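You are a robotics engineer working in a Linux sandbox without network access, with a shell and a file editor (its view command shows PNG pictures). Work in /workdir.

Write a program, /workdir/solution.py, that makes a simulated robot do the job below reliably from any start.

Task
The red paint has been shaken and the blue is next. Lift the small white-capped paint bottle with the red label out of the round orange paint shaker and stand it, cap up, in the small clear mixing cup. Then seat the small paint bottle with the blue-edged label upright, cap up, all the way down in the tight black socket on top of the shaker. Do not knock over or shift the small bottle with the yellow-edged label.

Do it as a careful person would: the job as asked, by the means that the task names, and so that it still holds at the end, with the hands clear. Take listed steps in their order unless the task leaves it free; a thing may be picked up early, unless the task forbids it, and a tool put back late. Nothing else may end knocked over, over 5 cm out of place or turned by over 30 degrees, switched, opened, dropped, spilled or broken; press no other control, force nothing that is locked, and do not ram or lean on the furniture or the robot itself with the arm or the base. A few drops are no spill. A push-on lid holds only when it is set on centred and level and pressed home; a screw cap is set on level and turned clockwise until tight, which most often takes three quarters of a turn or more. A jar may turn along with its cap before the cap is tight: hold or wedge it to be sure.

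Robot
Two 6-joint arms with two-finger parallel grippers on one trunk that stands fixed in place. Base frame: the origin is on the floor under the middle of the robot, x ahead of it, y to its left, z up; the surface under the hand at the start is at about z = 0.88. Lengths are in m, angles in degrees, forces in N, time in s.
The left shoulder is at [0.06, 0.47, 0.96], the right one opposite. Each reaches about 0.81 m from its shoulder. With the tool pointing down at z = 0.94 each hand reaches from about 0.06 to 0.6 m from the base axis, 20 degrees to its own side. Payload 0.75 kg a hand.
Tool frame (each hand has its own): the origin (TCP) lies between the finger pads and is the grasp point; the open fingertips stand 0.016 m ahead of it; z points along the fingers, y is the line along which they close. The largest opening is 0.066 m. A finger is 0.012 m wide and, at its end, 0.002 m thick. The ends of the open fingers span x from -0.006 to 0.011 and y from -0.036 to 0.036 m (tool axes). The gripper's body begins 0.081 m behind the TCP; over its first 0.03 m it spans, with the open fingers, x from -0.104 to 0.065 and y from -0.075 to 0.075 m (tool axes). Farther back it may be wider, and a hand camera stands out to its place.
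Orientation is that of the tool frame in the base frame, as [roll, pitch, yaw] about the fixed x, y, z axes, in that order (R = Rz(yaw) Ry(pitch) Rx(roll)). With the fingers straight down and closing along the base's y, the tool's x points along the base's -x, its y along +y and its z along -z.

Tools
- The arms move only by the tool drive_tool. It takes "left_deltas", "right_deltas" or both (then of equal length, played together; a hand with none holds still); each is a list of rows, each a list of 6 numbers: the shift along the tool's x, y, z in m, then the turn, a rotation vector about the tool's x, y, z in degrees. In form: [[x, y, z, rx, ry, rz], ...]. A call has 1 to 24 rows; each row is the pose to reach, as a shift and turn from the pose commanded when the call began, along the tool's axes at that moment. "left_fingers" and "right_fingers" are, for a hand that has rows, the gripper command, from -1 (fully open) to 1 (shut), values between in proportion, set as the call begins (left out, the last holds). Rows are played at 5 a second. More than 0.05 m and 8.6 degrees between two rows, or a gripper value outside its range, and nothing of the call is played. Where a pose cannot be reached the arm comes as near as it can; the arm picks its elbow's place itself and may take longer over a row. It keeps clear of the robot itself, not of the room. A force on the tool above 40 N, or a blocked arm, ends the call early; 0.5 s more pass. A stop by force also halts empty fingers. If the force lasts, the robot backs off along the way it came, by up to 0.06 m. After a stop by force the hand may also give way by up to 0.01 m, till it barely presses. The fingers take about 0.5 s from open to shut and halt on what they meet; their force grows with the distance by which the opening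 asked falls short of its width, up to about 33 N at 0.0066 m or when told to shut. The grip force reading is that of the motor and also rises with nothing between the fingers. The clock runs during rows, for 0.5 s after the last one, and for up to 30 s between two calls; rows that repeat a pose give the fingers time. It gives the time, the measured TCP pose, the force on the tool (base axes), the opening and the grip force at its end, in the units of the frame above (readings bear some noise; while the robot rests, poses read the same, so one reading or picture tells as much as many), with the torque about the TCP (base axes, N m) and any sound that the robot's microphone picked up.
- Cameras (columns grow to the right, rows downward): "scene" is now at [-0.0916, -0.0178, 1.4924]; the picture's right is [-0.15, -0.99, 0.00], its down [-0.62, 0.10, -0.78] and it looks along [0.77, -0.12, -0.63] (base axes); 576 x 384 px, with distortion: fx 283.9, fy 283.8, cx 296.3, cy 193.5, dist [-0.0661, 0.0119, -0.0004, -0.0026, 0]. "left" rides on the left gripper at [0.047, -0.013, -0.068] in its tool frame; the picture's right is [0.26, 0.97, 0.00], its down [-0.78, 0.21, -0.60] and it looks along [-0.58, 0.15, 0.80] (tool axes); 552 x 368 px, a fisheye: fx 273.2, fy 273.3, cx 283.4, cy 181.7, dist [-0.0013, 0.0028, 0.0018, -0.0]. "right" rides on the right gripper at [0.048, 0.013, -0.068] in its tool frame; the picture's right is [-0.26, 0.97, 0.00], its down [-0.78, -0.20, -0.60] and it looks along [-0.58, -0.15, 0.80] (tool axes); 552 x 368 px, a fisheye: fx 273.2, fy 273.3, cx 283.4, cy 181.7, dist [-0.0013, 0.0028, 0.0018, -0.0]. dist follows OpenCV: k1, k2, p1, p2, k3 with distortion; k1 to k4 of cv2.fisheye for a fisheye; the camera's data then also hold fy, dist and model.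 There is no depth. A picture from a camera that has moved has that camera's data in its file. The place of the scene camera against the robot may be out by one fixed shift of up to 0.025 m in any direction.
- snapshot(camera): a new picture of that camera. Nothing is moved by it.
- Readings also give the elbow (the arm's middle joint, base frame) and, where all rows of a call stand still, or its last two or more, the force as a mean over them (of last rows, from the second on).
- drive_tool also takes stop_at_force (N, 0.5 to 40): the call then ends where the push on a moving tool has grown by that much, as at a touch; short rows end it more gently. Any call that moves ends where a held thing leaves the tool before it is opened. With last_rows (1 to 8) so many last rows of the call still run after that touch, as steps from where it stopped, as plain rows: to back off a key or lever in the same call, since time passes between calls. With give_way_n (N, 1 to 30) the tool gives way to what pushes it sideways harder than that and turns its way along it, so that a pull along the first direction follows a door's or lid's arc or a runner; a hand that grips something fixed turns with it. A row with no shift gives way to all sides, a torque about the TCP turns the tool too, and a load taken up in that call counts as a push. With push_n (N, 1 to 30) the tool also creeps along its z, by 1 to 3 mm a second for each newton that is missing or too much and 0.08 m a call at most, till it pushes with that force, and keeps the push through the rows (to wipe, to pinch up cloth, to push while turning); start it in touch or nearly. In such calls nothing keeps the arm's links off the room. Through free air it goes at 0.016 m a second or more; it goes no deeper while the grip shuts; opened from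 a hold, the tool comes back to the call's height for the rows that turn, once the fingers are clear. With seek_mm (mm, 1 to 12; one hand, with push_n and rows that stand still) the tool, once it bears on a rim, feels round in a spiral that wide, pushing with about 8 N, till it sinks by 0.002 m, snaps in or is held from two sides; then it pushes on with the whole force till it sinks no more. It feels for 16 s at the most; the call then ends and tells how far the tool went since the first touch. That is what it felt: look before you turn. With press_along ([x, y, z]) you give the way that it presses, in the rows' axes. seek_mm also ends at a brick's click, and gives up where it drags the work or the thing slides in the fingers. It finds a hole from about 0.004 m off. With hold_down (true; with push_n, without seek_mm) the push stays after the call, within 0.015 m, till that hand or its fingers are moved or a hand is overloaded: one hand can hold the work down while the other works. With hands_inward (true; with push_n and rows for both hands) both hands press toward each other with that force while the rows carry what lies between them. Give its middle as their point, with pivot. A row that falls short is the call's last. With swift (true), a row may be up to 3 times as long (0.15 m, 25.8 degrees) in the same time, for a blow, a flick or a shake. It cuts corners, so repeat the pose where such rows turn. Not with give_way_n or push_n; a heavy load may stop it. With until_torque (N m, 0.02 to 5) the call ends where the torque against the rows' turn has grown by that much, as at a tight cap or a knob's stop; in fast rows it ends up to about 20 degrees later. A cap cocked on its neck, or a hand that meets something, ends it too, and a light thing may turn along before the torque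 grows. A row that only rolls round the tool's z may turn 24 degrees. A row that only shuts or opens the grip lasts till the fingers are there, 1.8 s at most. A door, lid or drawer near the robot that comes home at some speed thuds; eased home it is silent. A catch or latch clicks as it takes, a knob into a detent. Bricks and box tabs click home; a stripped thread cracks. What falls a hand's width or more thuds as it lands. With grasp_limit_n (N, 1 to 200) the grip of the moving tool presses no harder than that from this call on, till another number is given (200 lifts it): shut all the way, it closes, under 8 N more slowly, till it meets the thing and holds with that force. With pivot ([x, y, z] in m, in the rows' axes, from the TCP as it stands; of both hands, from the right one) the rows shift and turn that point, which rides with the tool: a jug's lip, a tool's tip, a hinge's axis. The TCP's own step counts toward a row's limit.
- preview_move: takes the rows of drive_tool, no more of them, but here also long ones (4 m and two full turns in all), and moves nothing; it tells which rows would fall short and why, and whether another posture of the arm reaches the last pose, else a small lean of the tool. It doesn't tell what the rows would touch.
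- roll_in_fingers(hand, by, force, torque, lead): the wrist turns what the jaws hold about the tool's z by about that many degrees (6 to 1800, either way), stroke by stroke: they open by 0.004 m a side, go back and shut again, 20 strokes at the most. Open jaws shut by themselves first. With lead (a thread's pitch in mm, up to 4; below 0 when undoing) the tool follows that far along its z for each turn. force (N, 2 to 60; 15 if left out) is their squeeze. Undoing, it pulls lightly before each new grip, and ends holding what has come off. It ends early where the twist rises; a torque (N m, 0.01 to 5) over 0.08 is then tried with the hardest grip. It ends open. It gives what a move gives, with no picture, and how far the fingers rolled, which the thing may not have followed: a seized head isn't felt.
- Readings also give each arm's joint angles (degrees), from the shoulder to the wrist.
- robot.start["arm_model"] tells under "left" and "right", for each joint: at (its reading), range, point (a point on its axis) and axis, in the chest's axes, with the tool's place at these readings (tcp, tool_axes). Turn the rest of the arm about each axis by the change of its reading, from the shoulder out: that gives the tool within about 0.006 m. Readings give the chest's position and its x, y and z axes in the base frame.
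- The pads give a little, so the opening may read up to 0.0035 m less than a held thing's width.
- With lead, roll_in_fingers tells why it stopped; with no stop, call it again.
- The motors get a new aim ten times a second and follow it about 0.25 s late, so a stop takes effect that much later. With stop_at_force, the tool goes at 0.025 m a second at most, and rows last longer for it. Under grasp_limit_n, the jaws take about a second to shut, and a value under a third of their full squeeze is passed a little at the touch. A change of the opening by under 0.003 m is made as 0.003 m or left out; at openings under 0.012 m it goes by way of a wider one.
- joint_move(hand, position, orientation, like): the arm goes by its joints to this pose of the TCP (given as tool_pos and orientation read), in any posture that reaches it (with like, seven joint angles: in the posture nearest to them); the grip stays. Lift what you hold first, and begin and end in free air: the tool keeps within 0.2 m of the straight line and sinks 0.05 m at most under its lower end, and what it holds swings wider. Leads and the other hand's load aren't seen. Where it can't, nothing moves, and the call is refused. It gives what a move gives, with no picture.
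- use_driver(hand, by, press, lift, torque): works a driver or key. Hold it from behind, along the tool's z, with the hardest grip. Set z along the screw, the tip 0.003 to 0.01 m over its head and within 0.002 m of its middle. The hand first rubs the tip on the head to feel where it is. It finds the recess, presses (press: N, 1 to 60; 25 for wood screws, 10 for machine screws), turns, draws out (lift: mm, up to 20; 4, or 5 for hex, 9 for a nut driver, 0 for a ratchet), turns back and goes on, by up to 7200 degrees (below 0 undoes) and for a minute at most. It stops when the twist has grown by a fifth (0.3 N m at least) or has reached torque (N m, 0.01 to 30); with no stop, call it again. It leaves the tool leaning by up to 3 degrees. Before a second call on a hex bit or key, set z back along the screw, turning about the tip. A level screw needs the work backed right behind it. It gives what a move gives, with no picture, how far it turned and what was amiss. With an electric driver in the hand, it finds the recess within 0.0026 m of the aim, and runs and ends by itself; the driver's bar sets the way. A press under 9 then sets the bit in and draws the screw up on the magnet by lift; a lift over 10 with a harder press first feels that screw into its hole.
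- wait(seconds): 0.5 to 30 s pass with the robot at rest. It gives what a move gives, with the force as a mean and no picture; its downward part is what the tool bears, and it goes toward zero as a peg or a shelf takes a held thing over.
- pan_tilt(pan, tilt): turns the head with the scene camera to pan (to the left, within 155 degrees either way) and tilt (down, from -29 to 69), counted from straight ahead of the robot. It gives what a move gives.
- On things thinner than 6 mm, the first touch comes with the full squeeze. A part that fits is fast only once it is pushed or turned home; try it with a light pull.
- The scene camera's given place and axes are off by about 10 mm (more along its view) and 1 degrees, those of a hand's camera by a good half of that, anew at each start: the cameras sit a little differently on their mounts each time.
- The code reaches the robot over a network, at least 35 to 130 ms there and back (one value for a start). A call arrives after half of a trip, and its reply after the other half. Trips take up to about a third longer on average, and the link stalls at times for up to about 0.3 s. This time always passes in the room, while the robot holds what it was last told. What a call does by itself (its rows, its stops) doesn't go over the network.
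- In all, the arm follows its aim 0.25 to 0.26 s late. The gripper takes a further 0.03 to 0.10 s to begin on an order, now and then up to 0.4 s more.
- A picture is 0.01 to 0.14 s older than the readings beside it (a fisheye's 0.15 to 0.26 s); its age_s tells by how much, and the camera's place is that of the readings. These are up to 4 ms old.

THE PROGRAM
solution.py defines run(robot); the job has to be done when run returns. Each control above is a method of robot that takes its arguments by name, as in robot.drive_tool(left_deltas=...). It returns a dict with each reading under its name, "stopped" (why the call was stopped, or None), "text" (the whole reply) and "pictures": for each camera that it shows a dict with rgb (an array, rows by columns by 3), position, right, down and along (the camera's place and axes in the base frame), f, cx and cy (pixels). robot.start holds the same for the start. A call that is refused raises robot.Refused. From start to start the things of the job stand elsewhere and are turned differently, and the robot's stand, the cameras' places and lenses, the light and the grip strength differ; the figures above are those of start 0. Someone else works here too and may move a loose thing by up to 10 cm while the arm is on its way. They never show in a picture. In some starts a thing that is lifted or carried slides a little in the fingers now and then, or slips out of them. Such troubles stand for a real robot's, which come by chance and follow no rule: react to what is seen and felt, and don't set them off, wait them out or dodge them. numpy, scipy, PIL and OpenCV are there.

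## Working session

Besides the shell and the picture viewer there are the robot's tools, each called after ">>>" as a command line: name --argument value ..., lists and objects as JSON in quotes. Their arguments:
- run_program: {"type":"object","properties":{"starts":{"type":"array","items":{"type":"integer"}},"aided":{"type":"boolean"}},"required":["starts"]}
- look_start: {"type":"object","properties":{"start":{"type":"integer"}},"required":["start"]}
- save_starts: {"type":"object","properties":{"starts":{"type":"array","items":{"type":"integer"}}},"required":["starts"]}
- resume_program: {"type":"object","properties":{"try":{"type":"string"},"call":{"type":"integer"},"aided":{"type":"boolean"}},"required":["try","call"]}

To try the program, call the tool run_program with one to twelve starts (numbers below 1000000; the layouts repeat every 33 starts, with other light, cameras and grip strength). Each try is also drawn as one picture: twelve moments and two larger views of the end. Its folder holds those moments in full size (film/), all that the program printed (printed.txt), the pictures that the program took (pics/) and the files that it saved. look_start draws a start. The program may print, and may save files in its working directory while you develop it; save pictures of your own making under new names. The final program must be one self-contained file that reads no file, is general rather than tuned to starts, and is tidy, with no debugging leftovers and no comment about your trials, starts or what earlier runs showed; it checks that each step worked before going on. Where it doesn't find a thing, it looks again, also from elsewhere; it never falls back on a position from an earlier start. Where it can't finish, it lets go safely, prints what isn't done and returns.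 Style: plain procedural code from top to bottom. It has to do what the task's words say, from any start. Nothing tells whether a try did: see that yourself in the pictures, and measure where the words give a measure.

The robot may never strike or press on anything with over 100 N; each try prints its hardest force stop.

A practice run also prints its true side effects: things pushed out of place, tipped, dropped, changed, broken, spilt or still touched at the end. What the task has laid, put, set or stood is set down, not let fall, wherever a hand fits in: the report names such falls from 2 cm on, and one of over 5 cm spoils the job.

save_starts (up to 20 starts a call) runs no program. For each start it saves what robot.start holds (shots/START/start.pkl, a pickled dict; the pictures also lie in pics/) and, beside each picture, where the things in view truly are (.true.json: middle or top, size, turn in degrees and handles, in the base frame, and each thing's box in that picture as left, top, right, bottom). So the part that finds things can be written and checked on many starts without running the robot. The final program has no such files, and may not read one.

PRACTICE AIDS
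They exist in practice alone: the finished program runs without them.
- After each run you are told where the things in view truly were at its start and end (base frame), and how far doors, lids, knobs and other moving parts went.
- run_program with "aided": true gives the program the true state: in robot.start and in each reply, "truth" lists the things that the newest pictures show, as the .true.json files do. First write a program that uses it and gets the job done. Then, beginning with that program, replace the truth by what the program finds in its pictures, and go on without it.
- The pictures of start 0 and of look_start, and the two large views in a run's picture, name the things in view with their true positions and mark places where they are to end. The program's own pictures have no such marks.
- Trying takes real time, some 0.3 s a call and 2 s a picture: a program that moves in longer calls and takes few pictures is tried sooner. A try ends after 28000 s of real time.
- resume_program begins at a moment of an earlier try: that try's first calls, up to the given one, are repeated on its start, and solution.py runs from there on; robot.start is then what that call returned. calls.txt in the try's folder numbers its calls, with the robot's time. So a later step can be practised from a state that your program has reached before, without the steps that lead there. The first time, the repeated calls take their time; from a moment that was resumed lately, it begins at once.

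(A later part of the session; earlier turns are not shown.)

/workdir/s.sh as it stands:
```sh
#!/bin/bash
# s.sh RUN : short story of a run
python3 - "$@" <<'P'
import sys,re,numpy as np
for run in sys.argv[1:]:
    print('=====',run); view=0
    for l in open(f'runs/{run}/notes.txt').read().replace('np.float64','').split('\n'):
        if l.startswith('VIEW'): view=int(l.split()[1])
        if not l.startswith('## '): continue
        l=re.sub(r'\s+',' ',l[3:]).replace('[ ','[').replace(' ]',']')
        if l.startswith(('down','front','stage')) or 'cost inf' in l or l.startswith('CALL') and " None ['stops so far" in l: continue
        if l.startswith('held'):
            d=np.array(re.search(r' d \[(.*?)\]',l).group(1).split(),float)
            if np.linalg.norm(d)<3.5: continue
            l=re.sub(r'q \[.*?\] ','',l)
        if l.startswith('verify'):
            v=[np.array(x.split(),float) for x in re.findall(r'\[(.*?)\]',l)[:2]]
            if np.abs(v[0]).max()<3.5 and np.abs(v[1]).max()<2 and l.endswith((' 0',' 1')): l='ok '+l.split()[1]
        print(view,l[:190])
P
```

>>> run_program --starts '[2,4,9,10,11,13,16,30]' --aided true

```text
start 2: the program ran to its end; ended at 358 s after 212 calls; force stops 0; side effects: none; picture: runs/010_start2/film.png
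truly, at the start (base frame, m): paint bottle middle [0.53, -0.1, 0.988], turned 90.0 degrees; funnel cup top [0.415, 0.154, 0.884], turned -32.0 degrees; paint bottle middle [0.415, -0.1, 0.917], turned -90.0 degrees; vortex cup top [0.53, -0.1, 0.951], turned -90.0 degrees; paint bottle middle [0.415, -0.16, 0.917], turned -90.0 degrees; primer can nozzle middle [0.5, 0.14, 1.07], slid to -0.0 (shut 0.0, open 0.003); red paint can nozzle middle [0.5, 0.055, 1.07], slid to -0.0 (shut 0.0, open 0.003); spray booth power switch middle [0.463, 0.255, 1.242], turned to -9.0 degrees (shut -9.0, open 9.0); mixing cup middle [0.415, 0.154, 0.905], turned -32.0 degrees; primer can middle [0.5, 0.14, 0.97], turned -90.0 degrees; red paint can middle [0.5, 0.055, 0.97], turned -90.0 degrees; paint bottle cap middle [0.415, -0.1, 0.946], turned -90.0 degrees; filament dryer start button middle [0.24, -0.932, 0.914], slid to -0.0 (shut 0.0, open 0.003); vacuum former vacuum switch middle [0.481, -0.56, 0.93], turned to -9.0 degrees (shut -9.0, open 9.0); paint bottle cap middle [0.53, -0.1, 1.017], turned 90.0 degrees; paint bottle cap middle [0.415, -0.16, 0.946], turned -90.0 degrees
truly, at the end (base frame, m): paint bottle middle [0.417, 0.153, 0.921], turned 118.0 degrees; funnel cup top [0.415, 0.154, 0.884], turned -32.0 degrees; paint bottle middle [0.53, -0.1, 0.988], turned -121.0 degrees; vortex cup top [0.53, -0.1, 0.951], turned -90.0 degrees; paint bottle middle [0.415, -0.16, 0.917], turned -90.0 degrees; spray booth power switch middle [0.463, 0.255, 1.242], turned to -9.0 degrees (shut -9.0, open 9.0); vacuum former power switch middle [0.481, -0.38, 0.93], turned to -9.0 degrees (shut -9.0, open 9.0); vacuum former vacuum switch middle [0.481, -0.56, 0.93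], turned to -9.0 degrees (shut -9.0, open 9.0); paint bottle cap middle [0.417, 0.153, 0.95], turned 118.0 degrees; paint bottle cap middle [0.415, -0.16, 0.946], turned -90.0 degrees; soap mould pattern middle [0.44, -0.25, 0.891], turned -90.0 degrees; primer can nozzle middle [0.5, 0.14, 1.07], slid to -0.0 (shut 0.0, open 0.003); vacuum former frame middle [0.575, -0.47, 0.999], slid to -0.0 (shut 0.0, open 0.195); mixing cup middle [0.415, 0.154, 0.905], turned -32.0 degrees; vacuum former clamp ring middle [0.602, -0.498, 1.006], turned to -0.0 degrees (shut 0.0, open 92.0); desk sign blank middle [0.59, 0.45, 0.954], turned -90.0 degrees
truly, parts that move: primer can nozzle slides from 0 (shut) to 3 (open) mm: -0 at the start, -0 to -0 on the way, -0 at the end; red paint can nozzle slides from 0 (shut) to 3 (open) mm: -0 at the start, -0 to -0 on the way, -0 at the end; spray booth power switch turns from -9 (shut) to 9 (open) degrees: -9 at the start, -9 to -9 on the way, -9 at the end; filament dryer start button slides from 0 (shut) to 3 (open) mm: -0 at the start, -0 to -0 on the way, -0 at the end; vacuum former vacuum switch turns from -9 (shut) to 9 (open) degrees: -9 at the start, -9 to -9 on the way, -9 at the end; vacuum former power switch turns from -9 (shut) to 9 (open) degrees: -9 at the start, -9 to -9 on the way, -9 at the end; paint shaker cup slides from 0 (shut) to 4 (open) mm: -0 at the start, -0 to 4 on the way, -0 at the end; vacuum former frame slides from 0 (shut) to 195 (open) mm: -0 at the start, -0 to -0 on the way, -0 at the end
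Setback: the right camera does not show its fingers clearly
Setback: the cup does not show under the bottle

start 4: the program ran to its end; ended at 215 s after 138 calls; force stops 0; side effects: none; picture: runs/010_start4/film.png
truly, at the start (base frame, m): paint bottle middle [0.53, -0.1, 0.988], turned 90.0 degrees; funnel cup top [0.401, 0.081, 0.884], turned -139.0 degrees; paint bottle middle [0.415, -0.1, 0.917], turned -90.0 degrees; vortex cup top [0.53, -0.1, 0.951], turned -90.0 degrees; paint bottle middle [0.415, -0.16, 0.917], turned -90.0 degrees; red paint can nozzle middle [0.5, 0.055, 1.07], slid to -0.0 (shut 0.0, open 0.003); paint bottle cap middle [0.415, -0.16, 0.946], turned -90.0 degrees; primer can nozzle middle [0.5, 0.14, 1.07], slid to -0.0 (shut 0.0, open 0.003); paint bottle cap middle [0.415, -0.1, 0.946], turned -90.0 degrees; mixing cup middle [0.401, 0.081, 0.905], turned -139.0 degrees; spray booth power switch middle [0.463, 0.255, 1.242], turned to -9.0 degrees (shut -9.0, open 9.0); red paint can middle [0.5, 0.055, 0.97], turned -90.0 degrees; primer can middle [0.5, 0.14, 0.97], turned -90.0 degrees; paint bottle cap middle [0.53, -0.1, 1.017], turned 90.0 degrees; soap mould pattern middle [0.44, -0.25, 0.891], turned -90.0 degrees; paint shaker cup middle [0.53, -0.1, 0.952], slid to -0.0 (shut 0.0, open 0.004)
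truly, at the end (base frame, m): paint bottle middle [0.405, 0.082, 0.921], turned 109.0 degrees; funnel cup top [0.401, 0.081, 0.884], turned -139.0 degrees; paint bottle middle [0.53, -0.1, 0.988], turned -116.0 degrees; vortex cup top [0.53, -0.1, 0.951], turned -90.0 degrees; paint bottle middle [0.415, -0.16, 0.917], turned -90.0 degrees; spray booth power switch middle [0.463, 0.255, 1.242], turned to -9.0 degrees (shut -9.0, open 9.0); vacuum former power switch middle [0.481, -0.38, 0.93], turned to -9.0 degrees (shut -9.0, open 9.0); vacuum former vacuum switch middle [0.481, -0.56, 0.93], turned to -9.0 degrees (shut -9.0, open 9.0); soap mould pattern middle [0.44, -0.25, 0.891], turned -90.0 degrees; paint bottle cap middle [0.415, -0.16, 0.946], turned -90.0 degrees; vacuum former frame middle [0.575, -0.47, 0.999], slid to -0.0 (shut 0.0, open 0.195); primer can nozzle middle [0.5, 0.14, 1.07], slid to -0.0 (shut 0.0, open 0.003); vacuum former clamp ring middle [0.602, -0.498, 1.006], turned to -0.0 degrees (shut 0.0, open 92.0); vacuum former middle [0.62, -0.47, 1.085], turned -90.0 degrees; paint bottle cap middle [0.405, 0.082, 0.95], turned 109.0 degrees; desk sign blank middle [0.59, 0.45, 0.954], turned -90.0 degrees
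truly, parts that move: red paint can nozzle slides from 0 (shut) to 3 (open) mm: -0 at the start, -0 to -0 on the way, -0 at the end; primer can nozzle slides from 0 (shut) to 3 (open) mm: -0 at the start, -0 to -0 on the way, -0 at the end; spray booth power switch turns from -9 (shut) to 9 (open) degrees: -9 at the start, -9 to -9 on the way, -9 at the end; paint shaker cup slides from 0 (shut) to 4 (open) mm: -0 at the start, -0 to 4 on the way, -0 at the end; vacuum former power switch turns from -9 (shut) to 9 (open) degrees: -9 at the start, -9 to -9 on the way, -9 at the end; vacuum former vacuum switch turns from -9 (shut) to 9 (open) degrees: -9 at the start, -9 to -9 on the way, -9 at the end; vacuum former frame slides from 0 (shut) to 195 (open) mm: -0 at the start, -0 to -0 on the way, -0 at the end; vacuum former clamp ring turns from 0 (shut) to 92 (open) degrees: -0 at the start, -0 to -0 on the way, -0 at the end

start 9: the program ran to its end; ended at 218 s after 138 calls; force stops 0; side effects: none; picture: runs/010_start9/film.png
truly, at the start (base frame, m): paint bottle middle [0.53, -0.1, 0.988], turned 90.0 degrees; funnel cup top [0.393, 0.097, 0.884], turned 110.0 degrees; paint bottle middle [0.415, -0.1, 0.917], turned -90.0 degrees; vortex cup top [0.53, -0.1, 0.951], turned -90.0 degrees; paint bottle middle [0.415, -0.16, 0.917], turned -90.0 degrees; red paint can nozzle middle [0.5, 0.055, 1.07], slid to -0.0 (shut 0.0, open 0.003); paint bottle cap middle [0.415, -0.16, 0.946], turned -90.0 degrees; primer can nozzle middle [0.5, 0.14, 1.07], slid to -0.0 (shut 0.0, open 0.003); paint bottle cap middle [0.415, -0.1, 0.946], turned -90.0 degrees; mixing cup middle [0.393, 0.097, 0.905], turned 110.0 degrees; red paint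 can middle [0.5, 0.055, 0.97], turned -90.0 degrees; primer can middle [0.5, 0.14, 0.97], turned -90.0 degrees; soap mould pattern middle [0.44, -0.25, 0.891], turned -90.0 degrees; paint bottle cap middle [0.53, -0.1, 1.017], turned 90.0 degrees; paint shaker cup middle [0.53, -0.1, 0.952], slid to -0.0 (shut 0.0, open 0.004); vacuum former power switch middle [0.481, -0.38, 0.93], turned to -9.0 degrees (shut -9.0, open 9.0)
truly, at the end (base frame, m): paint bottle middle [0.393, 0.099, 0.921], turned 111.0 degrees; funnel cup top [0.393, 0.097, 0.884], turned 110.0 degrees; paint bottle middle [0.53, -0.1, 0.988], turned -114.0 degrees; vortex cup top [0.53, -0.1, 0.951], turned -90.0 degrees; paint bottle middle [0.415, -0.16, 0.917], turned -90.0 degrees; spray booth power switch middle [0.463, 0.255, 1.242], turned to -9.0 degrees (shut -9.0, open 9.0); vacuum former power switch middle [0.481, -0.38, 0.93], turned to -9.0 degrees (shut -9.0, open 9.0); vacuum former vacuum switch middle [0.481, -0.56, 0.93], turned to -9.0 degrees (shut -9.0, open 9.0); soap mould pattern middle [0.44, -0.25, 0.891], turned -90.0 degrees; paint bottle cap middle [0.415, -0.16, 0.946], turned -90.0 degrees; vacuum former frame middle [0.575, -0.47, 0.999], slid to -0.0 (shut 0.0, open 0.195); primer can nozzle middle [0.5, 0.14, 1.07], slid to -0.0 (shut 0.0, open 0.003); paint bottle cap middle [0.393, 0.099, 0.95], turned 111.0 degrees; vacuum former clamp ring middle [0.602, -0.498, 1.006], turned to -0.0 degrees (shut 0.0, open 92.0); vacuum former middle [0.62, -0.47, 1.085], turned -90.0 degrees; styrene sheet middle [0.62, -0.47, 1.29], turned -90.0 degrees
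truly, parts that move: red paint can nozzle slides from 0 (shut) to 3 (open) mm: -0 at the start, -0 to -0 on the way, -0 at the end; primer can nozzle slides from 0 (shut) to 3 (open) mm: -0 at the start, -0 to -0 on the way, -0 at the end; paint shaker cup slides from 0 (shut) to 4 (open) mm: -0 at the start, -0 to 4 on the way, -0 at the end; vacuum former power switch turns from -9 (shut) to 9 (open) degrees: -9 at the start, -9 to -9 on the way, -9 at the end; vacuum former vacuum switch turns from -9 (shut) to 9 (open) degrees: -9 at the start, -9 to -9 on the way, -9 at the end; vacuum former frame slides from 0 (shut) to 195 (open) mm: -0 at the start, -0 to -0 on the way, -0 at the end; vacuum former clamp ring turns from 0 (shut) to 92 (open) degrees: -0 at the start, -0 to -0 on the way, -0 at the end; spray booth power switch turns from -9 (shut) to 9 (open) degrees: -9 at the start, -9 to -9 on the way, -9 at the end

start 10: the program ran to its end; ended at 213 s after 138 calls; force stops 0; side effects: none; picture: runs/010_start10/film.png
truly, at the start (base frame, m): paint bottle middle [0.53, -0.1, 0.988], turned 90.0 degrees; funnel cup top [0.401, 0.08, 0.884], turned 76.0 degrees; paint bottle middle [0.415, -0.1, 0.917], turned -90.0 degrees; vortex cup top [0.53, -0.1, 0.951], turned -90.0 degrees; paint bottle middle [0.415, -0.16, 0.917], turned -90.0 degrees; primer can nozzle middle [0.5, 0.14, 1.07], slid to -0.0 (shut 0.0, open 0.003); red paint can nozzle middle [0.5, 0.055, 1.07], slid to -0.0 (shut 0.0, open 0.003); mixing cup middle [0.401, 0.08, 0.905], turned 76.0 degrees; spray booth power switch middle [0.463, 0.255, 1.242], turned to -9.0 degrees (shut -9.0, open 9.0); primer can middle [0.5, 0.14, 0.97], turned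 -90.0 degrees; red paint can middle [0.5, 0.055, 0.97], turned -90.0 degrees; paint bottle cap middle [0.415, -0.1, 0.946], turned -90.0 degrees; filament dryer start button middle [0.24, -0.932, 0.914], slid to -0.0 (shut 0.0, open 0.003); vacuum former vacuum switch middle [0.48, -0.562, 0.93], turned to -9.0 degrees (shut -9.0, open 9.0); paint bottle cap middle [0.53, -0.1, 1.017], turned 90.0 degrees; paint bottle cap middle [0.415, -0.16, 0.946], turned -90.0 degrees
truly, at the end (base frame, m): paint bottle middle [0.402, 0.08, 0.921], turned 109.0 degrees; funnel cup top [0.401, 0.08, 0.884], turned 76.0 degrees; paint bottle middle [0.53, -0.1, 0.988], turned -114.0 degrees; vortex cup top [0.53, -0.1, 0.951], turned -90.0 degrees; paint bottle middle [0.415, -0.16, 0.917], turned -90.0 degrees; spray booth power switch middle [0.463, 0.255, 1.242], turned to -9.0 degrees (shut -9.0, open 9.0); vacuum former power switch middle [0.479, -0.382, 0.93], turned to -9.0 degrees (shut -9.0, open 9.0); paint bottle cap middle [0.415, -0.16, 0.946], turned -90.0 degrees; soap mould pattern middle [0.44, -0.25, 0.891], turned -90.0 degrees; vacuum former vacuum switch middle [0.48, -0.562, 0.93], turned to -9.0 degrees (shut -9.0, open 9.0); vacuum former frame middle [0.574, -0.472, 0.999], slid to -0.0 (shut 0.0, open 0.195); primer can nozzle middle [0.5, 0.14, 1.07], slid to -0.0 (shut 0.0, open 0.003); vacuum former clamp ring middle [0.601, -0.499, 1.006], turned to -0.0 degrees (shut 0.0, open 92.0); vacuum former middle [0.619, -0.471, 1.085], turned -90.0 degrees; paint bottle cap middle [0.402, 0.08, 0.95], turned 109.0 degrees; styrene sheet middle [0.617, -0.474, 1.291], turned -87.0 degrees
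truly, parts that move: primer can nozzle slides from 0 (shut) to 3 (open) mm: -0 at the start, -0 to -0 on the way, -0 at the end; red paint can nozzle slides from 0 (shut) to 3 (open) mm: -0 at the start, -0 to -0 on the way, -0 at the end; spray booth power switch turns from -9 (shut) to 9 (open) degrees: -9 at the start, -9 to -9 on the way, -9 at the end; filament dryer start button slides from 0 (shut) to 3 (open) mm: -0 at the start, -0 to -0 on the way, -0 at the end; vacuum former vacuum switch turns from -9 (shut) to 9 (open) degrees: -9 at the start, -9 to -9 on the way, -9 at the end; vacuum former power switch turns from -9 (shut) to 9 (open) degrees: -9 at the start, -9 to -9 on the way, -9 at the end; vacuum former frame slides from 0 (shut) to 195 (open) mm: -0 at the start, -0 to -0 on the way, -0 at the end; vacuum former clamp ring turns from 0 (shut) to 92 (open) degrees: -0 at the start, -0 to -0 on the way, -0 at the end

start 11: the program ran to its end; ended at 201 s after 130 calls; force stops 0; side effects: none; picture: runs/010_start11/film.png
truly, at the start (base frame, m): paint bottle middle [0.48, -0.1, 0.988], turned 90.0 degrees; funnel cup top [0.357, 0.055, 0.884], turned -96.0 degrees; paint bottle middle [0.365, -0.1, 0.917], turned -90.0 degrees; vortex cup top [0.48, -0.1, 0.951], turned -90.0 degrees; paint bottle middle [0.365, -0.16, 0.917], turned -90.0 degrees; red paint can nozzle middle [0.45, 0.055, 1.07], slid to -0.0 (shut 0.0, open 0.003); primer can nozzle middle [0.45, 0.14, 1.07], slid to -0.0 (shut 0.0, open 0.003); paint bottle cap middle [0.365, -0.16, 0.946], turned -90.0 degrees; paint bottle cap middle [0.365, -0.1, 0.946], turned -90.0 degrees; paint bottle cap middle [0.48, -0.1, 1.017], turned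 90.0 degrees; red paint can middle [0.45, 0.055, 0.97], turned -90.0 degrees; primer can middle [0.45, 0.14, 0.97], turned -90.0 degrees; mixing cup middle [0.357, 0.055, 0.905], turned -96.0 degrees; paint shaker cup middle [0.48, -0.1, 0.952], slid to -0.0 (shut 0.0, open 0.004); soap mould pattern middle [0.39, -0.25, 0.891], turned -90.0 degrees; paint shaker middle [0.48, -0.1, 0.911], turned -90.0 degrees
truly, at the end (base frame, m): paint bottle middle [0.359, 0.057, 0.921], turned 110.0 degrees; funnel cup top [0.357, 0.055, 0.884], turned -96.0 degrees; paint bottle middle [0.48, -0.1, 0.988], turned -112.0 degrees; vortex cup top [0.48, -0.1, 0.951], turned -90.0 degrees; paint bottle middle [0.365, -0.16, 0.917], turned -90.0 degrees; spray booth power switch middle [0.413, 0.255, 1.242], turned to -9.0 degrees (shut -9.0, open 9.0); vacuum former power switch middle [0.431, -0.38, 0.93], turned to -9.0 degrees (shut -9.0, open 9.0); vacuum former vacuum switch middle [0.431, -0.56, 0.93], turned to -9.0 degrees (shut -9.0, open 9.0); soap mould pattern middle [0.39, -0.25, 0.891], turned -90.0 degrees; paint bottle cap middle [0.365, -0.16, 0.946], turned -90.0 degrees; vacuum former frame middle [0.525, -0.47, 0.999], slid to -0.0 (shut 0.0, open 0.195); primer can nozzle middle [0.45, 0.14, 1.07], slid to -0.0 (shut 0.0, open 0.003); vacuum former middle [0.57, -0.47, 1.085], turned -90.0 degrees; vacuum former clamp ring middle [0.552, -0.498, 1.006], turned to -0.0 degrees (shut 0.0, open 92.0); styrene sheet middle [0.57, -0.47, 1.29], turned -90.0 degrees; styrene sheet middle [0.57, -0.47, 1.291], turned -87.0 degrees
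truly, parts that move: red paint can nozzle slides from 0 (shut) to 3 (open) mm: -0 at the start, -0 to -0 on the way, -0 at the end; primer can nozzle slides from 0 (shut) to 3 (open) mm: -0 at the start, -0 to -0 on the way, -0 at the end; paint shaker cup slides from 0 (shut) to 4 (open) mm: -0 at the start, -0 to 3.9 on the way, -0 at the end; vacuum former power switch turns from -9 (shut) to 9 (open) degrees: -9 at the start, -9 to -9 on the way, -9 at the end; vacuum former vacuum switch turns from -9 (shut) to 9 (open) degrees: -9 at the start, -9 to -9 on the way, -9 at the end; vacuum former frame slides from 0 (shut) to 195 (open) mm: -0 at the start, -0 to -0 on the way, -0 at the end; vacuum former clamp ring turns from 0 (shut) to 92 (open) degrees: -0 at the start, -0 to -0 on the way, -0 at the end; spray booth power switch turns from -9 (shut) to 9 (open) degrees: -9 at the start, -9 to -9 on the way, -9 at the end

start 13: the program ran to its end; ended at 477 s after 203 calls; force stops 0; side effects: none; picture: runs/010_start13/film.png
truly, at the start (base frame, m): paint bottle middle [0.48, -0.15, 0.988], turned 90.0 degrees; funnel cup top [0.375, 0.02, 0.884], turned 8.0 degrees; paint bottle middle [0.365, -0.15, 0.917], turned -90.0 degrees; vortex cup top [0.48, -0.15, 0.951], turned -90.0 degrees; paint bottle middle [0.365, -0.21, 0.917], turned -90.0 degrees; paint bottle cap middle [0.365, -0.21, 0.946], turned -90.0 degrees; vacuum former power switch middle [0.431, -0.43, 0.93], turned to -9.0 degrees (shut -9.0, open 9.0); paint bottle cap middle [0.48, -0.15, 1.017], turned 90.0 degrees; soap mould pattern middle [0.39, -0.3, 0.891], turned -90.0 degrees; paint bottle cap middle [0.365, -0.15, 0.946], turned -90.0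 degrees; paint shaker cup middle [0.48, -0.15, 0.952], slid to -0.0 (shut 0.0, open 0.004); vacuum former frame middle [0.525, -0.52, 0.999], slid to -0.0 (shut 0.0, open 0.195); spray booth power switch middle [0.413, 0.205, 1.242], turned to -9.0 degrees (shut -9.0, open 9.0); vacuum former middle [0.57, -0.52, 1.085], turned -90.0 degrees; paint shaker middle [0.48, -0.15, 0.911], turned -90.0 degrees; vacuum former clamp ring middle [0.552, -0.548, 1.006], turned to -0.0 degrees (shut 0.0, open 92.0)
truly, at the end (base frame, m): paint bottle middle [0.377, 0.021, 0.921], turned 80.0 degrees; funnel cup top [0.375, 0.02, 0.884], turned 8.0 degrees; paint bottle middle [0.431, -0.097, 0.892], turned -38.0 degrees; vortex cup top [0.48, -0.15, 0.951], turned -90.0 degrees; paint bottle middle [0.365, -0.21, 0.917], turned -90.0 degrees; vacuum former power switch middle [0.431, -0.43, 0.93], turned to -9.0 degrees (shut -9.0, open 9.0); spray booth power switch middle [0.413, 0.205, 1.242], turned to -9.0 degrees (shut -9.0, open 9.0); paint bottle cap middle [0.365, -0.21, 0.946], turned -90.0 degrees; soap mould pattern middle [0.39, -0.3, 0.891], turned -90.0 degrees; vacuum former frame middle [0.525, -0.52, 0.999], slid to -0.0 (shut 0.0, open 0.195); vacuum former middle [0.57, -0.52, 1.085], turned -90.0 degrees; vacuum former clamp ring middle [0.552, -0.548, 1.006], turned to -0.0 degrees (shut 0.0, open 92.0); desk sign blank middle [0.54, 0.4, 0.954], turned -90.0 degrees; styrene sheet middle [0.57, -0.52, 1.29], turned -90.0 degrees; styrene sheet middle [0.57, -0.52, 1.291], turned -87.0 degrees; paint shaker cup middle [0.48, -0.15, 0.952], slid to -0.0 (shut 0.0, open 0.004)
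truly, parts that move: vacuum former power switch turns from -9 (shut) to 9 (open) degrees: -9 at the start, -9 to -9 on the way, -9 at the end; paint shaker cup slides from 0 (shut) to 4 (open) mm: -0 at the start, -0 to -0 on the way, -0 at the end; vacuum former frame slides from 0 (shut) to 195 (open) mm: -0 at the start, -0 to -0 on the way, -0 at the end; spray booth power switch turns from -9 (shut) to 9 (open) degrees: -9 at the start, -9 to -9 on the way, -9 at the end; vacuum former clamp ring turns from 0 (shut) to 92 (open) degrees: -0 at the start, -0 to -0 on the way, -0 at the end; spray booth turntable turns from 0 (shut) to 360 (open) degrees: 0 at the start, 0 to 0 on the way, 0 at the end; vacuum former vacuum switch turns from -9 (shut) to 9 (open) degrees: -9 at the start, -9 to -9 on the way, -9 at the end; red paint can nozzle slides from 0 (shut) to 3 (open) mm: -0 at the start, -0 to -0 on the way, -0 at the end
Setback: the bottle slipped out of the fingers
Setback: no arm can take the blue bottle to the shaker
Setback: no arm can take the blue bottle to the shaker
Setback: no arm can take the blue bottle to the shaker
Setback: no arm can take the blue bottle to the shaker
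Setback: no arm can take the blue bottle to the shaker
Setback: no arm can take the blue bottle to the shaker
Setback: no arm can take the blue bottle to the shaker
Setback: no arm can take the blue bottle to the shaker
Setback: no arm can take the blue bottle to the shaker
Setback: no arm can take the blue bottle to the shaker
Setback: no arm can take the blue bottle to the shaker
Not done: the blue bottle is not in the shaker.

start 16: the program ran to its end; ended at 367 s after 210 calls; force stops 4, the hardest at 40 N; side effects: booth power was changed; picture: runs/010_start16/film.png
truly, at the start (base frame, m): paint bottle middle [0.48, -0.05, 0.988], turned 90.0 degrees; funnel cup top [0.354, 0.206, 0.884], turned 86.0 degrees; paint bottle middle [0.365, -0.05, 0.917], turned -90.0 degrees; vortex cup top [0.48, -0.05, 0.951], turned -90.0 degrees; paint bottle middle [0.365, -0.11, 0.917], turned -90.0 degrees; red paint can nozzle middle [0.45, 0.105, 1.07], slid to -0.0 (shut 0.0, open 0.003); primer can nozzle middle [0.45, 0.19, 1.07], slid to -0.0 (shut 0.0, open 0.003); paint bottle cap middle [0.365, -0.11, 0.946], turned -90.0 degrees; paint bottle cap middle [0.365, -0.05, 0.946], turned -90.0 degrees; paint bottle cap middle [0.48, -0.05, 1.017], turned 90.0 degrees; red paint can middle [0.45, 0.105, 0.97], turned -90.0 degrees; soap mould pattern middle [0.39, -0.2, 0.891], turned -90.0 degrees; primer can middle [0.45, 0.19, 0.97], turned -90.0 degrees; mixing cup middle [0.354, 0.206, 0.905], turned 86.0 degrees; paint shaker cup middle [0.48, -0.05, 0.952], slid to -0.0 (shut 0.0, open 0.004); vacuum former power switch middle [0.431, -0.33, 0.93], turned to -9.0 degrees (shut -9.0, open 9.0)
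truly, at the end (base frame, m): paint bottle middle [0.356, 0.205, 0.921], turned 100.0 degrees; funnel cup top [0.354, 0.206, 0.884], turned 86.0 degrees; paint bottle middle [0.48, -0.05, 0.988], turned -117.0 degrees; vortex cup top [0.48, -0.05, 0.951], turned -90.0 degrees; paint bottle middle [0.365, -0.11, 0.917], turned -90.0 degrees; spray booth power switch middle [0.413, 0.305, 1.242], turned to 9.0 degrees (shut -9.0, open 9.0); paint bottle cap middle [0.356, 0.205, 0.95], turned 100.0 degrees; vacuum former vacuum switch middle [0.431, -0.504, 0.93], turned to -9.0 degrees (shut -9.0, open 9.0); vacuum former power switch middle [0.435, -0.324, 0.93], turned to -9.0 degrees (shut -9.0, open 9.0); primer can nozzle middle [0.45, 0.19, 1.07], slid to -0.0 (shut 0.0, open 0.003); vacuum former frame middle [0.527, -0.416, 0.999], slid to -0.0 (shut 0.0, open 0.195); mixing cup middle [0.354, 0.206, 0.905], turned 86.0 degrees; vacuum former clamp ring middle [0.553, -0.445, 1.006], turned to -0.0 degrees (shut 0.0, open 92.0); vacuum former middle [0.572, -0.417, 1.085], turned -91.0 degrees; primer can middle [0.45, 0.19, 0.97], turned -90.0 degrees; soap mould pattern middle [0.39, -0.2, 0.891], turned -90.0 degrees
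truly, parts that move: red paint can nozzle slides from 0 (shut) to 3 (open) mm: -0 at the start, -0 to -0 on the way, -0 at the end; primer can nozzle slides from 0 (shut) to 3 (open) mm: -0 at the start, -0 to -0 on the way, -0 at the end; paint shaker cup slides from 0 (shut) to 4 (open) mm: -0 at the start, -0 to 2.3 on the way, -0 at the end; vacuum former power switch turns from -9 (shut) to 9 (open) degrees: -9 at the start, -9 to -9 on the way, -9 at the end; vacuum former vacuum switch turns from -9 (shut) to 9 (open) degrees: -9 at the start, -9 to -9 on the way, -9 at the end; vacuum former frame slides from 0 (shut) to 195 (open) mm: -0 at the start, -0 to -0 on the way, -0 at the end; vacuum former clamp ring turns from 0 (shut) to 92 (open) degrees: -0 at the start, -0 to -0 on the way, -0 at the end; spray booth power switch turns from -9 (shut) to 9 (open) degrees: -9 at the start, -9 to 9 on the way, 9 at the end
Setback: the arm was stopped: stopped in row 3 (left hand): the force on the tool passed its limit at 40 N (the readings are from after the stop); the commanded pose is now the measured one
Setback: the arm was stopped: stopped in row 6 (left hand): the force on the tool passed its limit at 40 N (the readings are from after the stop); the commanded pose is now the measured one
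Setback: the arm was stopped: stopped in row 3 (left hand): the force on the tool passed its limit at 40 N (the readings are from after the stop); the commanded pose is now the measured one
Setback: the arm was stopped: stopped in row 3 (left hand): the force on the tool passed its limit at 40 N (the readings are from after the stop); the commanded pose is now the measured one

start 30: the program ran to its end; ended at 275 s after 147 calls; force stops 0; side effects: none; picture: runs/010_start30/film.png
truly, at the start (base frame, m): paint bottle middle [0.58, -0.05, 0.988], turned 90.0 degrees; funnel cup top [0.45, 0.09, 0.884], turned -114.0 degrees; paint bottle middle [0.465, -0.05, 0.917], turned -90.0 degrees; vortex cup top [0.58, -0.05, 0.951], turned -90.0 degrees; paint bottle middle [0.465, -0.11, 0.917], turned -90.0 degrees; paint bottle cap middle [0.465, -0.11, 0.946], turned -90.0 degrees; paint bottle cap middle [0.465, -0.05, 0.946], turned -90.0 degrees; red paint can nozzle middle [0.55, 0.105, 1.07], slid to -0.0 (shut 0.0, open 0.003); mixing cup middle [0.45, 0.09, 0.905], turned -114.0 degrees; primer can nozzle middle [0.55, 0.19, 1.07], slid to -0.0 (shut 0.0, open 0.003); soap mould pattern middle [0.49, -0.2, 0.891], turned -90.0 degrees; paint bottle cap middle [0.58, -0.05, 1.017], turned 90.0 degrees; red paint can middle [0.55, 0.105, 0.97], turned -90.0 degrees; primer can middle [0.55, 0.19, 0.97], turned -90.0 degrees; spray booth power switch middle [0.512, 0.305, 1.242], turned to -9.0 degrees (shut -9.0, open 9.0); vacuum former power switch middle [0.531, -0.33, 0.93], turned to -9.0 degrees (shut -9.0, open 9.0)
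truly, at the end (base frame, m): paint bottle middle [0.453, 0.093, 0.921], turned 106.0 degrees; funnel cup top [0.45, 0.09, 0.884], turned -114.0 degrees; paint bottle middle [0.58, -0.05, 0.988], turned -28.0 degrees; vortex cup top [0.58, -0.05, 0.951], turned -90.0 degrees; paint bottle middle [0.465, -0.11, 0.917], turned -90.0 degrees; spray booth power switch middle [0.512, 0.305, 1.242], turned to -9.0 degrees (shut -9.0, open 9.0); vacuum former power switch middle [0.531, -0.33, 0.93], turned to -9.0 degrees (shut -9.0, open 9.0); vacuum former vacuum switch middle [0.531, -0.51, 0.93], turned to -9.0 degrees (shut -9.0, open 9.0); primer can nozzle middle [0.55, 0.19, 1.07], slid to -0.0 (shut 0.0, open 0.003); soap mould pattern middle [0.49, -0.2, 0.891], turned -90.0 degrees; paint bottle cap middle [0.465, -0.11, 0.946], turned -90.0 degrees; vacuum former frame middle [0.625, -0.42, 0.999], slid to -0.0 (shut 0.0, open 0.195); primer can middle [0.55, 0.19, 0.97], turned -90.0 degrees; paint bottle cap middle [0.453, 0.093, 0.95], turned 106.0 degrees
truly, parts that move: red paint can nozzle slides from 0 (shut) to 3 (open) mm: -0 at the start, -0 to -0 on the way, -0 at the end; primer can nozzle slides from 0 (shut) to 3 (open) mm: -0 at the start, -0 to -0 on the way, -0 at the end; spray booth power switch turns from -9 (shut) to 9 (open) degrees: -9 at the start, -9 to -9 on the way, -9 at the end; vacuum former power switch turns from -9 (shut) to 9 (open) degrees: -9 at the start, -9 to -9 on the way, -9 at the end; paint shaker cup slides from 0 (shut) to 4 (open) mm: -0 at the start, -0 to 4 on the way, -0 at the end; vacuum former vacuum switch turns from -9 (shut) to 9 (open) degrees: -9 at the start, -9 to -9 on the way, -9 at the end;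 vacuum former frame slides from 0 (shut) to 195 (open) mm: -0 at the start, -0 to -0 on the way, -0 at the end; paint shaker drive slides from -3 (shut) to 3 (open) mm: -0 at the start, -0 to -0 on the way, -0 at the end
```

```bash
cd /workdir && ./s.sh 010_start{2,13,16,30} | cut -c1-170 | uniq | awk '!/no arm can/ || !seen++'
```

```text
===== 010_start2
0 TROUBLE the right camera does not show its fingers clearly
4 plan right red cup cost 2.8 (35.0, 0.0)
7 pick red miss [0.4 -0.1 -0.2] gap 0.0156 shifted [0.4 -0.5 0.]
12 TROUBLE the cup does not show under the bottle
17 plan right red cup cost 2.6 (35.0, -10.0)
17 plan left red cup cost 0.1 (63.0, -10.0)
22 pick red miss [-0.1 -0. -0.1] gap 0.0156 shifted [-0.9 -0.1 0.]
29 ok red
30 ok red
32 plan right blue shaker cost 0.7 (63.0, 30.0)
35 pick blue miss [-0.6 0.1 1.8] gap 0.0156 shifted [0.3 -0.7 -0.1]
41 ok blue
42 ok blue
===== 010_start13
4 plan right red cup cost 0.6 (58.0, 0.0)
7 pick red miss [-0.3 -0.2 0.6] gap 0.0158 shifted [0.5 -0.2 0.4]
10 MOVED can 26 [17. 19. 0.]
14 ok red
15 ok red
17 plan right blue shaker cost 0.5 (68.0, 20.0)
20 pick blue miss [-0.7 -0.5 -1.1] gap 0.0158 shifted [0.3 0.1 0.3]
21 CALL 90 drive_tool 147.5 stopped in row 5 (right hand): the held thing left the tool; the commanded pose is now the measured one ['stopped in row 5 (right hand): the h
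21 TROUBLE the bottle slipped out of the fingers
27 plan right blue shaker cost 0.0 (63.0, 0.0)
27 plan right blue shaker cost 0.1 (65.0, 10.0)
27 plan right blue shaker cost 0.0 (63.0, 0.0)
27 plan right blue shaker cost 1.0 (50.0, 30.0)
27 plan right blue shaker cost 0.0 (63.0, 0.0)
27 plan right blue shaker cost 5.8 (33.0, 45.0)
27 plan right blue shaker cost 2.0 (45.0, 30.0)
27 plan right blue shaker cost 0.0 (63.0, 0.0)
27 plan right blue shaker cost 5.0 (38.0, 30.0)
27 plan right blue shaker cost 0.5 (50.0, 0.0)
27 plan right blue shaker cost 1.0 (45.0, 10.0)
27 plan right blue shaker cost 2.3 (38.0, 20.0)
27 TROUBLE no arm can take the blue bottle to the shaker
29 plan right blue shaker cost 0.0 (63.0, 0.0)
29 plan right blue shaker cost 0.1 (65.0, 10.0)
29 plan right blue shaker cost 0.0 (63.0, 0.0)
29 plan right blue shaker cost 1.0 (50.0, 30.0)
29 plan right blue shaker cost 0.0 (63.0, 0.0)
29 plan right blue shaker cost 5.8 (33.0, 45.0)
29 plan right blue shaker cost 2.0 (45.0, 30.0)
29 plan right blue shaker cost 0.0 (63.0, 0.0)
29 plan right blue shaker cost 5.0 (38.0, 30.0)
29 plan right blue shaker cost 0.5 (50.0, 0.0)
29 plan right blue shaker cost 1.0 (45.0, 10.0)
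29 plan right blue shaker cost 2.3 (38.0, 20.0)
31 plan right blue shaker cost 0.0 (63.0, 0.0)
31 plan right blue shaker cost 0.1 (65.0, 10.0)
31 plan right blue shaker cost 0.0 (63.0, 0.0)
31 plan right blue shaker cost 1.0 (50.0, 30.0)
31 plan right blue shaker cost 0.0 (63.0, 0.0)
31 plan right blue shaker cost 5.8 (33.0, 45.0)
31 plan right blue shaker cost 2.0 (45.0, 30.0)
31 plan right blue shaker cost 0.0 (63.0, 0.0)
31 plan right blue shaker cost 5.0 (38.0, 30.0)
31 plan right blue shaker cost 0.5 (50.0, 0.0)
31 plan right blue shaker cost 0.2 (63.0, -20.0)
31 plan right blue shaker cost 0.0 (63.0, 0.0)
33 plan right blue shaker cost 0.0 (63.0, 0.0)
33 plan right blue shaker cost 0.1 (65.0, 10.0)
33 plan right blue shaker cost 0.0 (63.0, 0.0)
33 plan right blue shaker cost 0.1 (63.0, -10.0)
33 plan right blue shaker cost 0.0 (63.0, 0.0)
33 plan right blue shaker cost 5.8 (33.0, 45.0)
33 plan right blue shaker cost 2.0 (45.0, 30.0)
33 plan right blue shaker cost 0.0 (63.0, 0.0)
33 plan right blue shaker cost 5.1 (38.0, 30.0)
33 plan right blue shaker cost 0.5 (50.0, 0.0)
33 plan right blue shaker cost 0.9 (68.0, 0.0)
35 plan right blue shaker cost 0.0 (63.0, 0.0)
35 plan right blue shaker cost 0.1 (65.0, 10.0)
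35 plan right blue shaker cost 0.0 (63.0, 0.0)
35 plan right blue shaker cost 1.0 (50.0, 30.0)
35 plan right blue shaker cost 0.0 (63.0, 0.0)
35 plan right blue shaker cost 5.8 (33.0, 45.0)
35 plan right blue shaker cost 2.0 (45.0, 30.0)
35 plan right blue shaker cost 0.0 (63.0, 0.0)
35 plan right blue shaker cost 5.1 (38.0, 30.0)
35 plan right blue shaker cost 0.5 (50.0, 0.0)
35 plan right blue shaker cost 0.9 (68.0, 0.0)
35 plan right blue shaker cost 0.0 (63.0, 0.0)
37 plan right blue shaker cost 0.0 (63.0, 0.0)
37 plan right blue shaker cost 0.1 (65.0, 10.0)
37 plan right blue shaker cost 0.0 (63.0, 0.0)
37 plan right blue shaker cost 1.0 (50.0, 30.0)
37 plan right blue shaker cost 0.0 (63.0, 0.0)
37 plan right blue shaker cost 0.4 (53.0, 10.0)
37 plan right blue shaker cost 1.0 (48.0, 20.0)
37 plan right blue shaker cost 0.2 (63.0, -20.0)
37 plan right blue shaker cost 0.0 (63.0, 0.0)
37 plan right blue shaker cost 1.0 (45.0, 10.0)
37 plan right blue shaker cost 2.3 (38.0, 20.0)
39 plan right blue shaker cost 0.0 (63.0, 0.0)
39 plan right blue shaker cost 0.1 (65.0, 10.0)
39 plan right blue shaker cost 0.0 (63.0, 0.0)
39 plan right blue shaker cost 1.0 (50.0, 30.0)
39 plan right blue shaker cost 0.0 (63.0, 0.0)
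39 plan right blue shaker cost 0.1 (60.0, -10.0)
39 plan right blue shaker cost 1.0 (48.0, 20.0)
39 plan right blue shaker cost 0.2 (63.0, -20.0)
39 plan right blue shaker cost 0.0 (63.0, 0.0)
39 plan right blue shaker cost 2.3 (38.0, 20.0)
41 plan right blue shaker cost 0.0 (63.0, 0.0)
41 plan right blue shaker cost 0.1 (65.0, 10.0)
41 plan right blue shaker cost 0.0 (63.0, 0.0)
41 plan right blue shaker cost 1.0 (50.0, 30.0)
41 plan right blue shaker cost 0.0 (63.0, 0.0)
41 plan right blue shaker cost 0.1 (60.0, -10.0)
41 plan right blue shaker cost 1.0 (48.0, 20.0)
41 plan right blue shaker cost 0.2 (63.0, -20.0)
41 plan right blue shaker cost 0.0 (63.0, 0.0)
41 plan right blue shaker cost 2.3 (38.0, 20.0)
43 plan right blue shaker cost 0.0 (63.0, 0.0)
43 plan right blue shaker cost 0.1 (65.0, 10.0)
43 plan right blue shaker cost 0.0 (63.0, 0.0)
43 plan right blue shaker cost 1.0 (50.0, 30.0)
43 plan right blue shaker cost 0.0 (63.0, 0.0)
43 plan right blue shaker cost 0.1 (60.0, -10.0)
43 plan right blue shaker cost 1.0 (48.0, 20.0)
43 plan right blue shaker cost 0.2 (63.0, -20.0)
43 plan right blue shaker cost 0.0 (63.0, 0.0)
43 plan right blue shaker cost 2.3 (38.0, 20.0)
45 plan right blue shaker cost 0.0 (63.0, 0.0)
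45 plan right blue shaker cost 0.1 (65.0, 10.0)
45 plan right blue shaker cost 0.0 (63.0, 0.0)
45 plan right blue shaker cost 0.2 (60.0, 10.0)
45 plan right blue shaker cost 0.4 (55.0, 20.0)
45 plan right blue shaker cost 0.0 (63.0, 0.0)
45 plan right blue shaker cost 0.1 (58.0, 0.0)
45 plan right blue shaker cost 0.0 (60.0, 0.0)
45 plan right blue shaker cost 0.4 (53.0, 10.0)
45 plan right blue shaker cost 0.0 (63.0, 0.0)
45 plan right blue shaker cost 2.2 (40.0, 30.0)
45 plan right blue shaker cost 0.2 (63.0, -20.0)
45 plan right blue shaker cost 1.0 (45.0, 10.0)
45 plan right blue shaker cost 3.7 (33.0, 30.0)
45 plan right blue shaker cost 0.2 (63.0, -20.0)
47 plan right blue shaker cost 0.0 (63.0, 0.0)
47 plan right blue shaker cost 0.1 (65.0, 10.0)
47 plan right blue shaker cost 0.0 (63.0, 0.0)
47 plan right blue shaker cost 0.2 (60.0, 10.0)
47 plan right blue shaker cost 0.4 (55.0, 20.0)
47 plan right blue shaker cost 0.0 (63.0, 0.0)
47 plan right blue shaker cost 0.1 (58.0, 0.0)
47 plan right blue shaker cost 0.0 (60.0, 0.0)
47 plan right blue shaker cost 0.4 (53.0, 10.0)
47 plan right blue shaker cost 0.0 (63.0, 0.0)
47 plan right blue shaker cost 2.2 (40.0, 30.0)
47 plan right blue shaker cost 0.2 (63.0, -20.0)
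47 plan right blue shaker cost 1.0 (45.0, 10.0)
47 plan right blue shaker cost 3.7 (33.0, 30.0)
47 plan right blue shaker cost 0.2 (63.0, -20.0)
===== 010_start16
4 plan right red cup cost 3.7 (30.0, -10.0)
4 plan left red cup cost 0.5 (50.0, 0.0)
9 pick red miss [0.6 -0.2 1.9] gap 0.0148 shifted [1.2 -1.6 -0.9]
10 CALL 50 drive_tool 109.9 stopped in row 3 (left hand): the force on the tool passed its limit at 40 N (the readings are from after the stop); the commanded pose is now
10 TROUBLE the arm was stopped: stopped in row 3 (left hand): the force on the tool passed its limit at 40 N (the readings are from after the stop); the commanded pose is
11 CALL 57 drive_tool 119.5 stopped in row 6 (left hand): the force on the tool passed its limit at 40 N (the readings are from after the stop); the commanded pose is now
11 TROUBLE the arm was stopped: stopped in row 6 (left hand): the force on the tool passed its limit at 40 N (the readings are from after the stop); the commanded pose is
11 CALL 61 drive_tool 123.8 stopped in row 3 (left hand): the force on the tool passed its limit at 40 N (the readings are from after the stop); the commanded pose is now
11 TROUBLE the arm was stopped: stopped in row 3 (left hand): the force on the tool passed its limit at 40 N (the readings are from after the stop); the commanded pose is
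11 CALL 65 drive_tool 128.0 stopped in row 3 (left hand): the force on the tool passed its limit at 40 N (the readings are from after the stop); the commanded pose is now
11 TROUBLE the arm was stopped: stopped in row 3 (left hand): the force on the tool passed its limit at 40 N (the readings are from after the stop); the commanded pose is
16 plan left red cup cost 0.4 (55.0, 20.0)
16 CALL 98 drive_tool 196.9 None ['heard: click', 'stops so far: 4, the hardest at 40 N']
19 pick red miss [-0.8 -0. -0.7] gap 0.0151 shifted [0.7 -0.2 0.1]
24 MOVED can 22 [-10. 10. 0.]
26 ok red
27 ok red
27 MOVED cup [1. 7. 0.]
29 plan right blue shaker cost 0.3 (65.0, 20.0)
29 plan left blue shaker cost 1.0 (45.0, 0.0)
32 pick blue miss [-0.9 -0.4 0.1] gap 0.0158 shifted [-0.2 0.3 0.2]
38 ok blue
39 ok blue
===== 010_start30
4 plan right red cup cost 1.0 (45.0, 0.0)
7 pick red miss [-0.6 0.7 -0.6] gap 0.0155 shifted [0.2 -0.1 0.2]
14 ok red
15 ok red
18 plan right blue shaker cost 4.2 (45.0, -60.0)
21 pick blue miss [0.1 0.1 0.5] gap 0.0155 shifted [0.2 -0.3 0.4]
27 ok blue
28 ok blue
```

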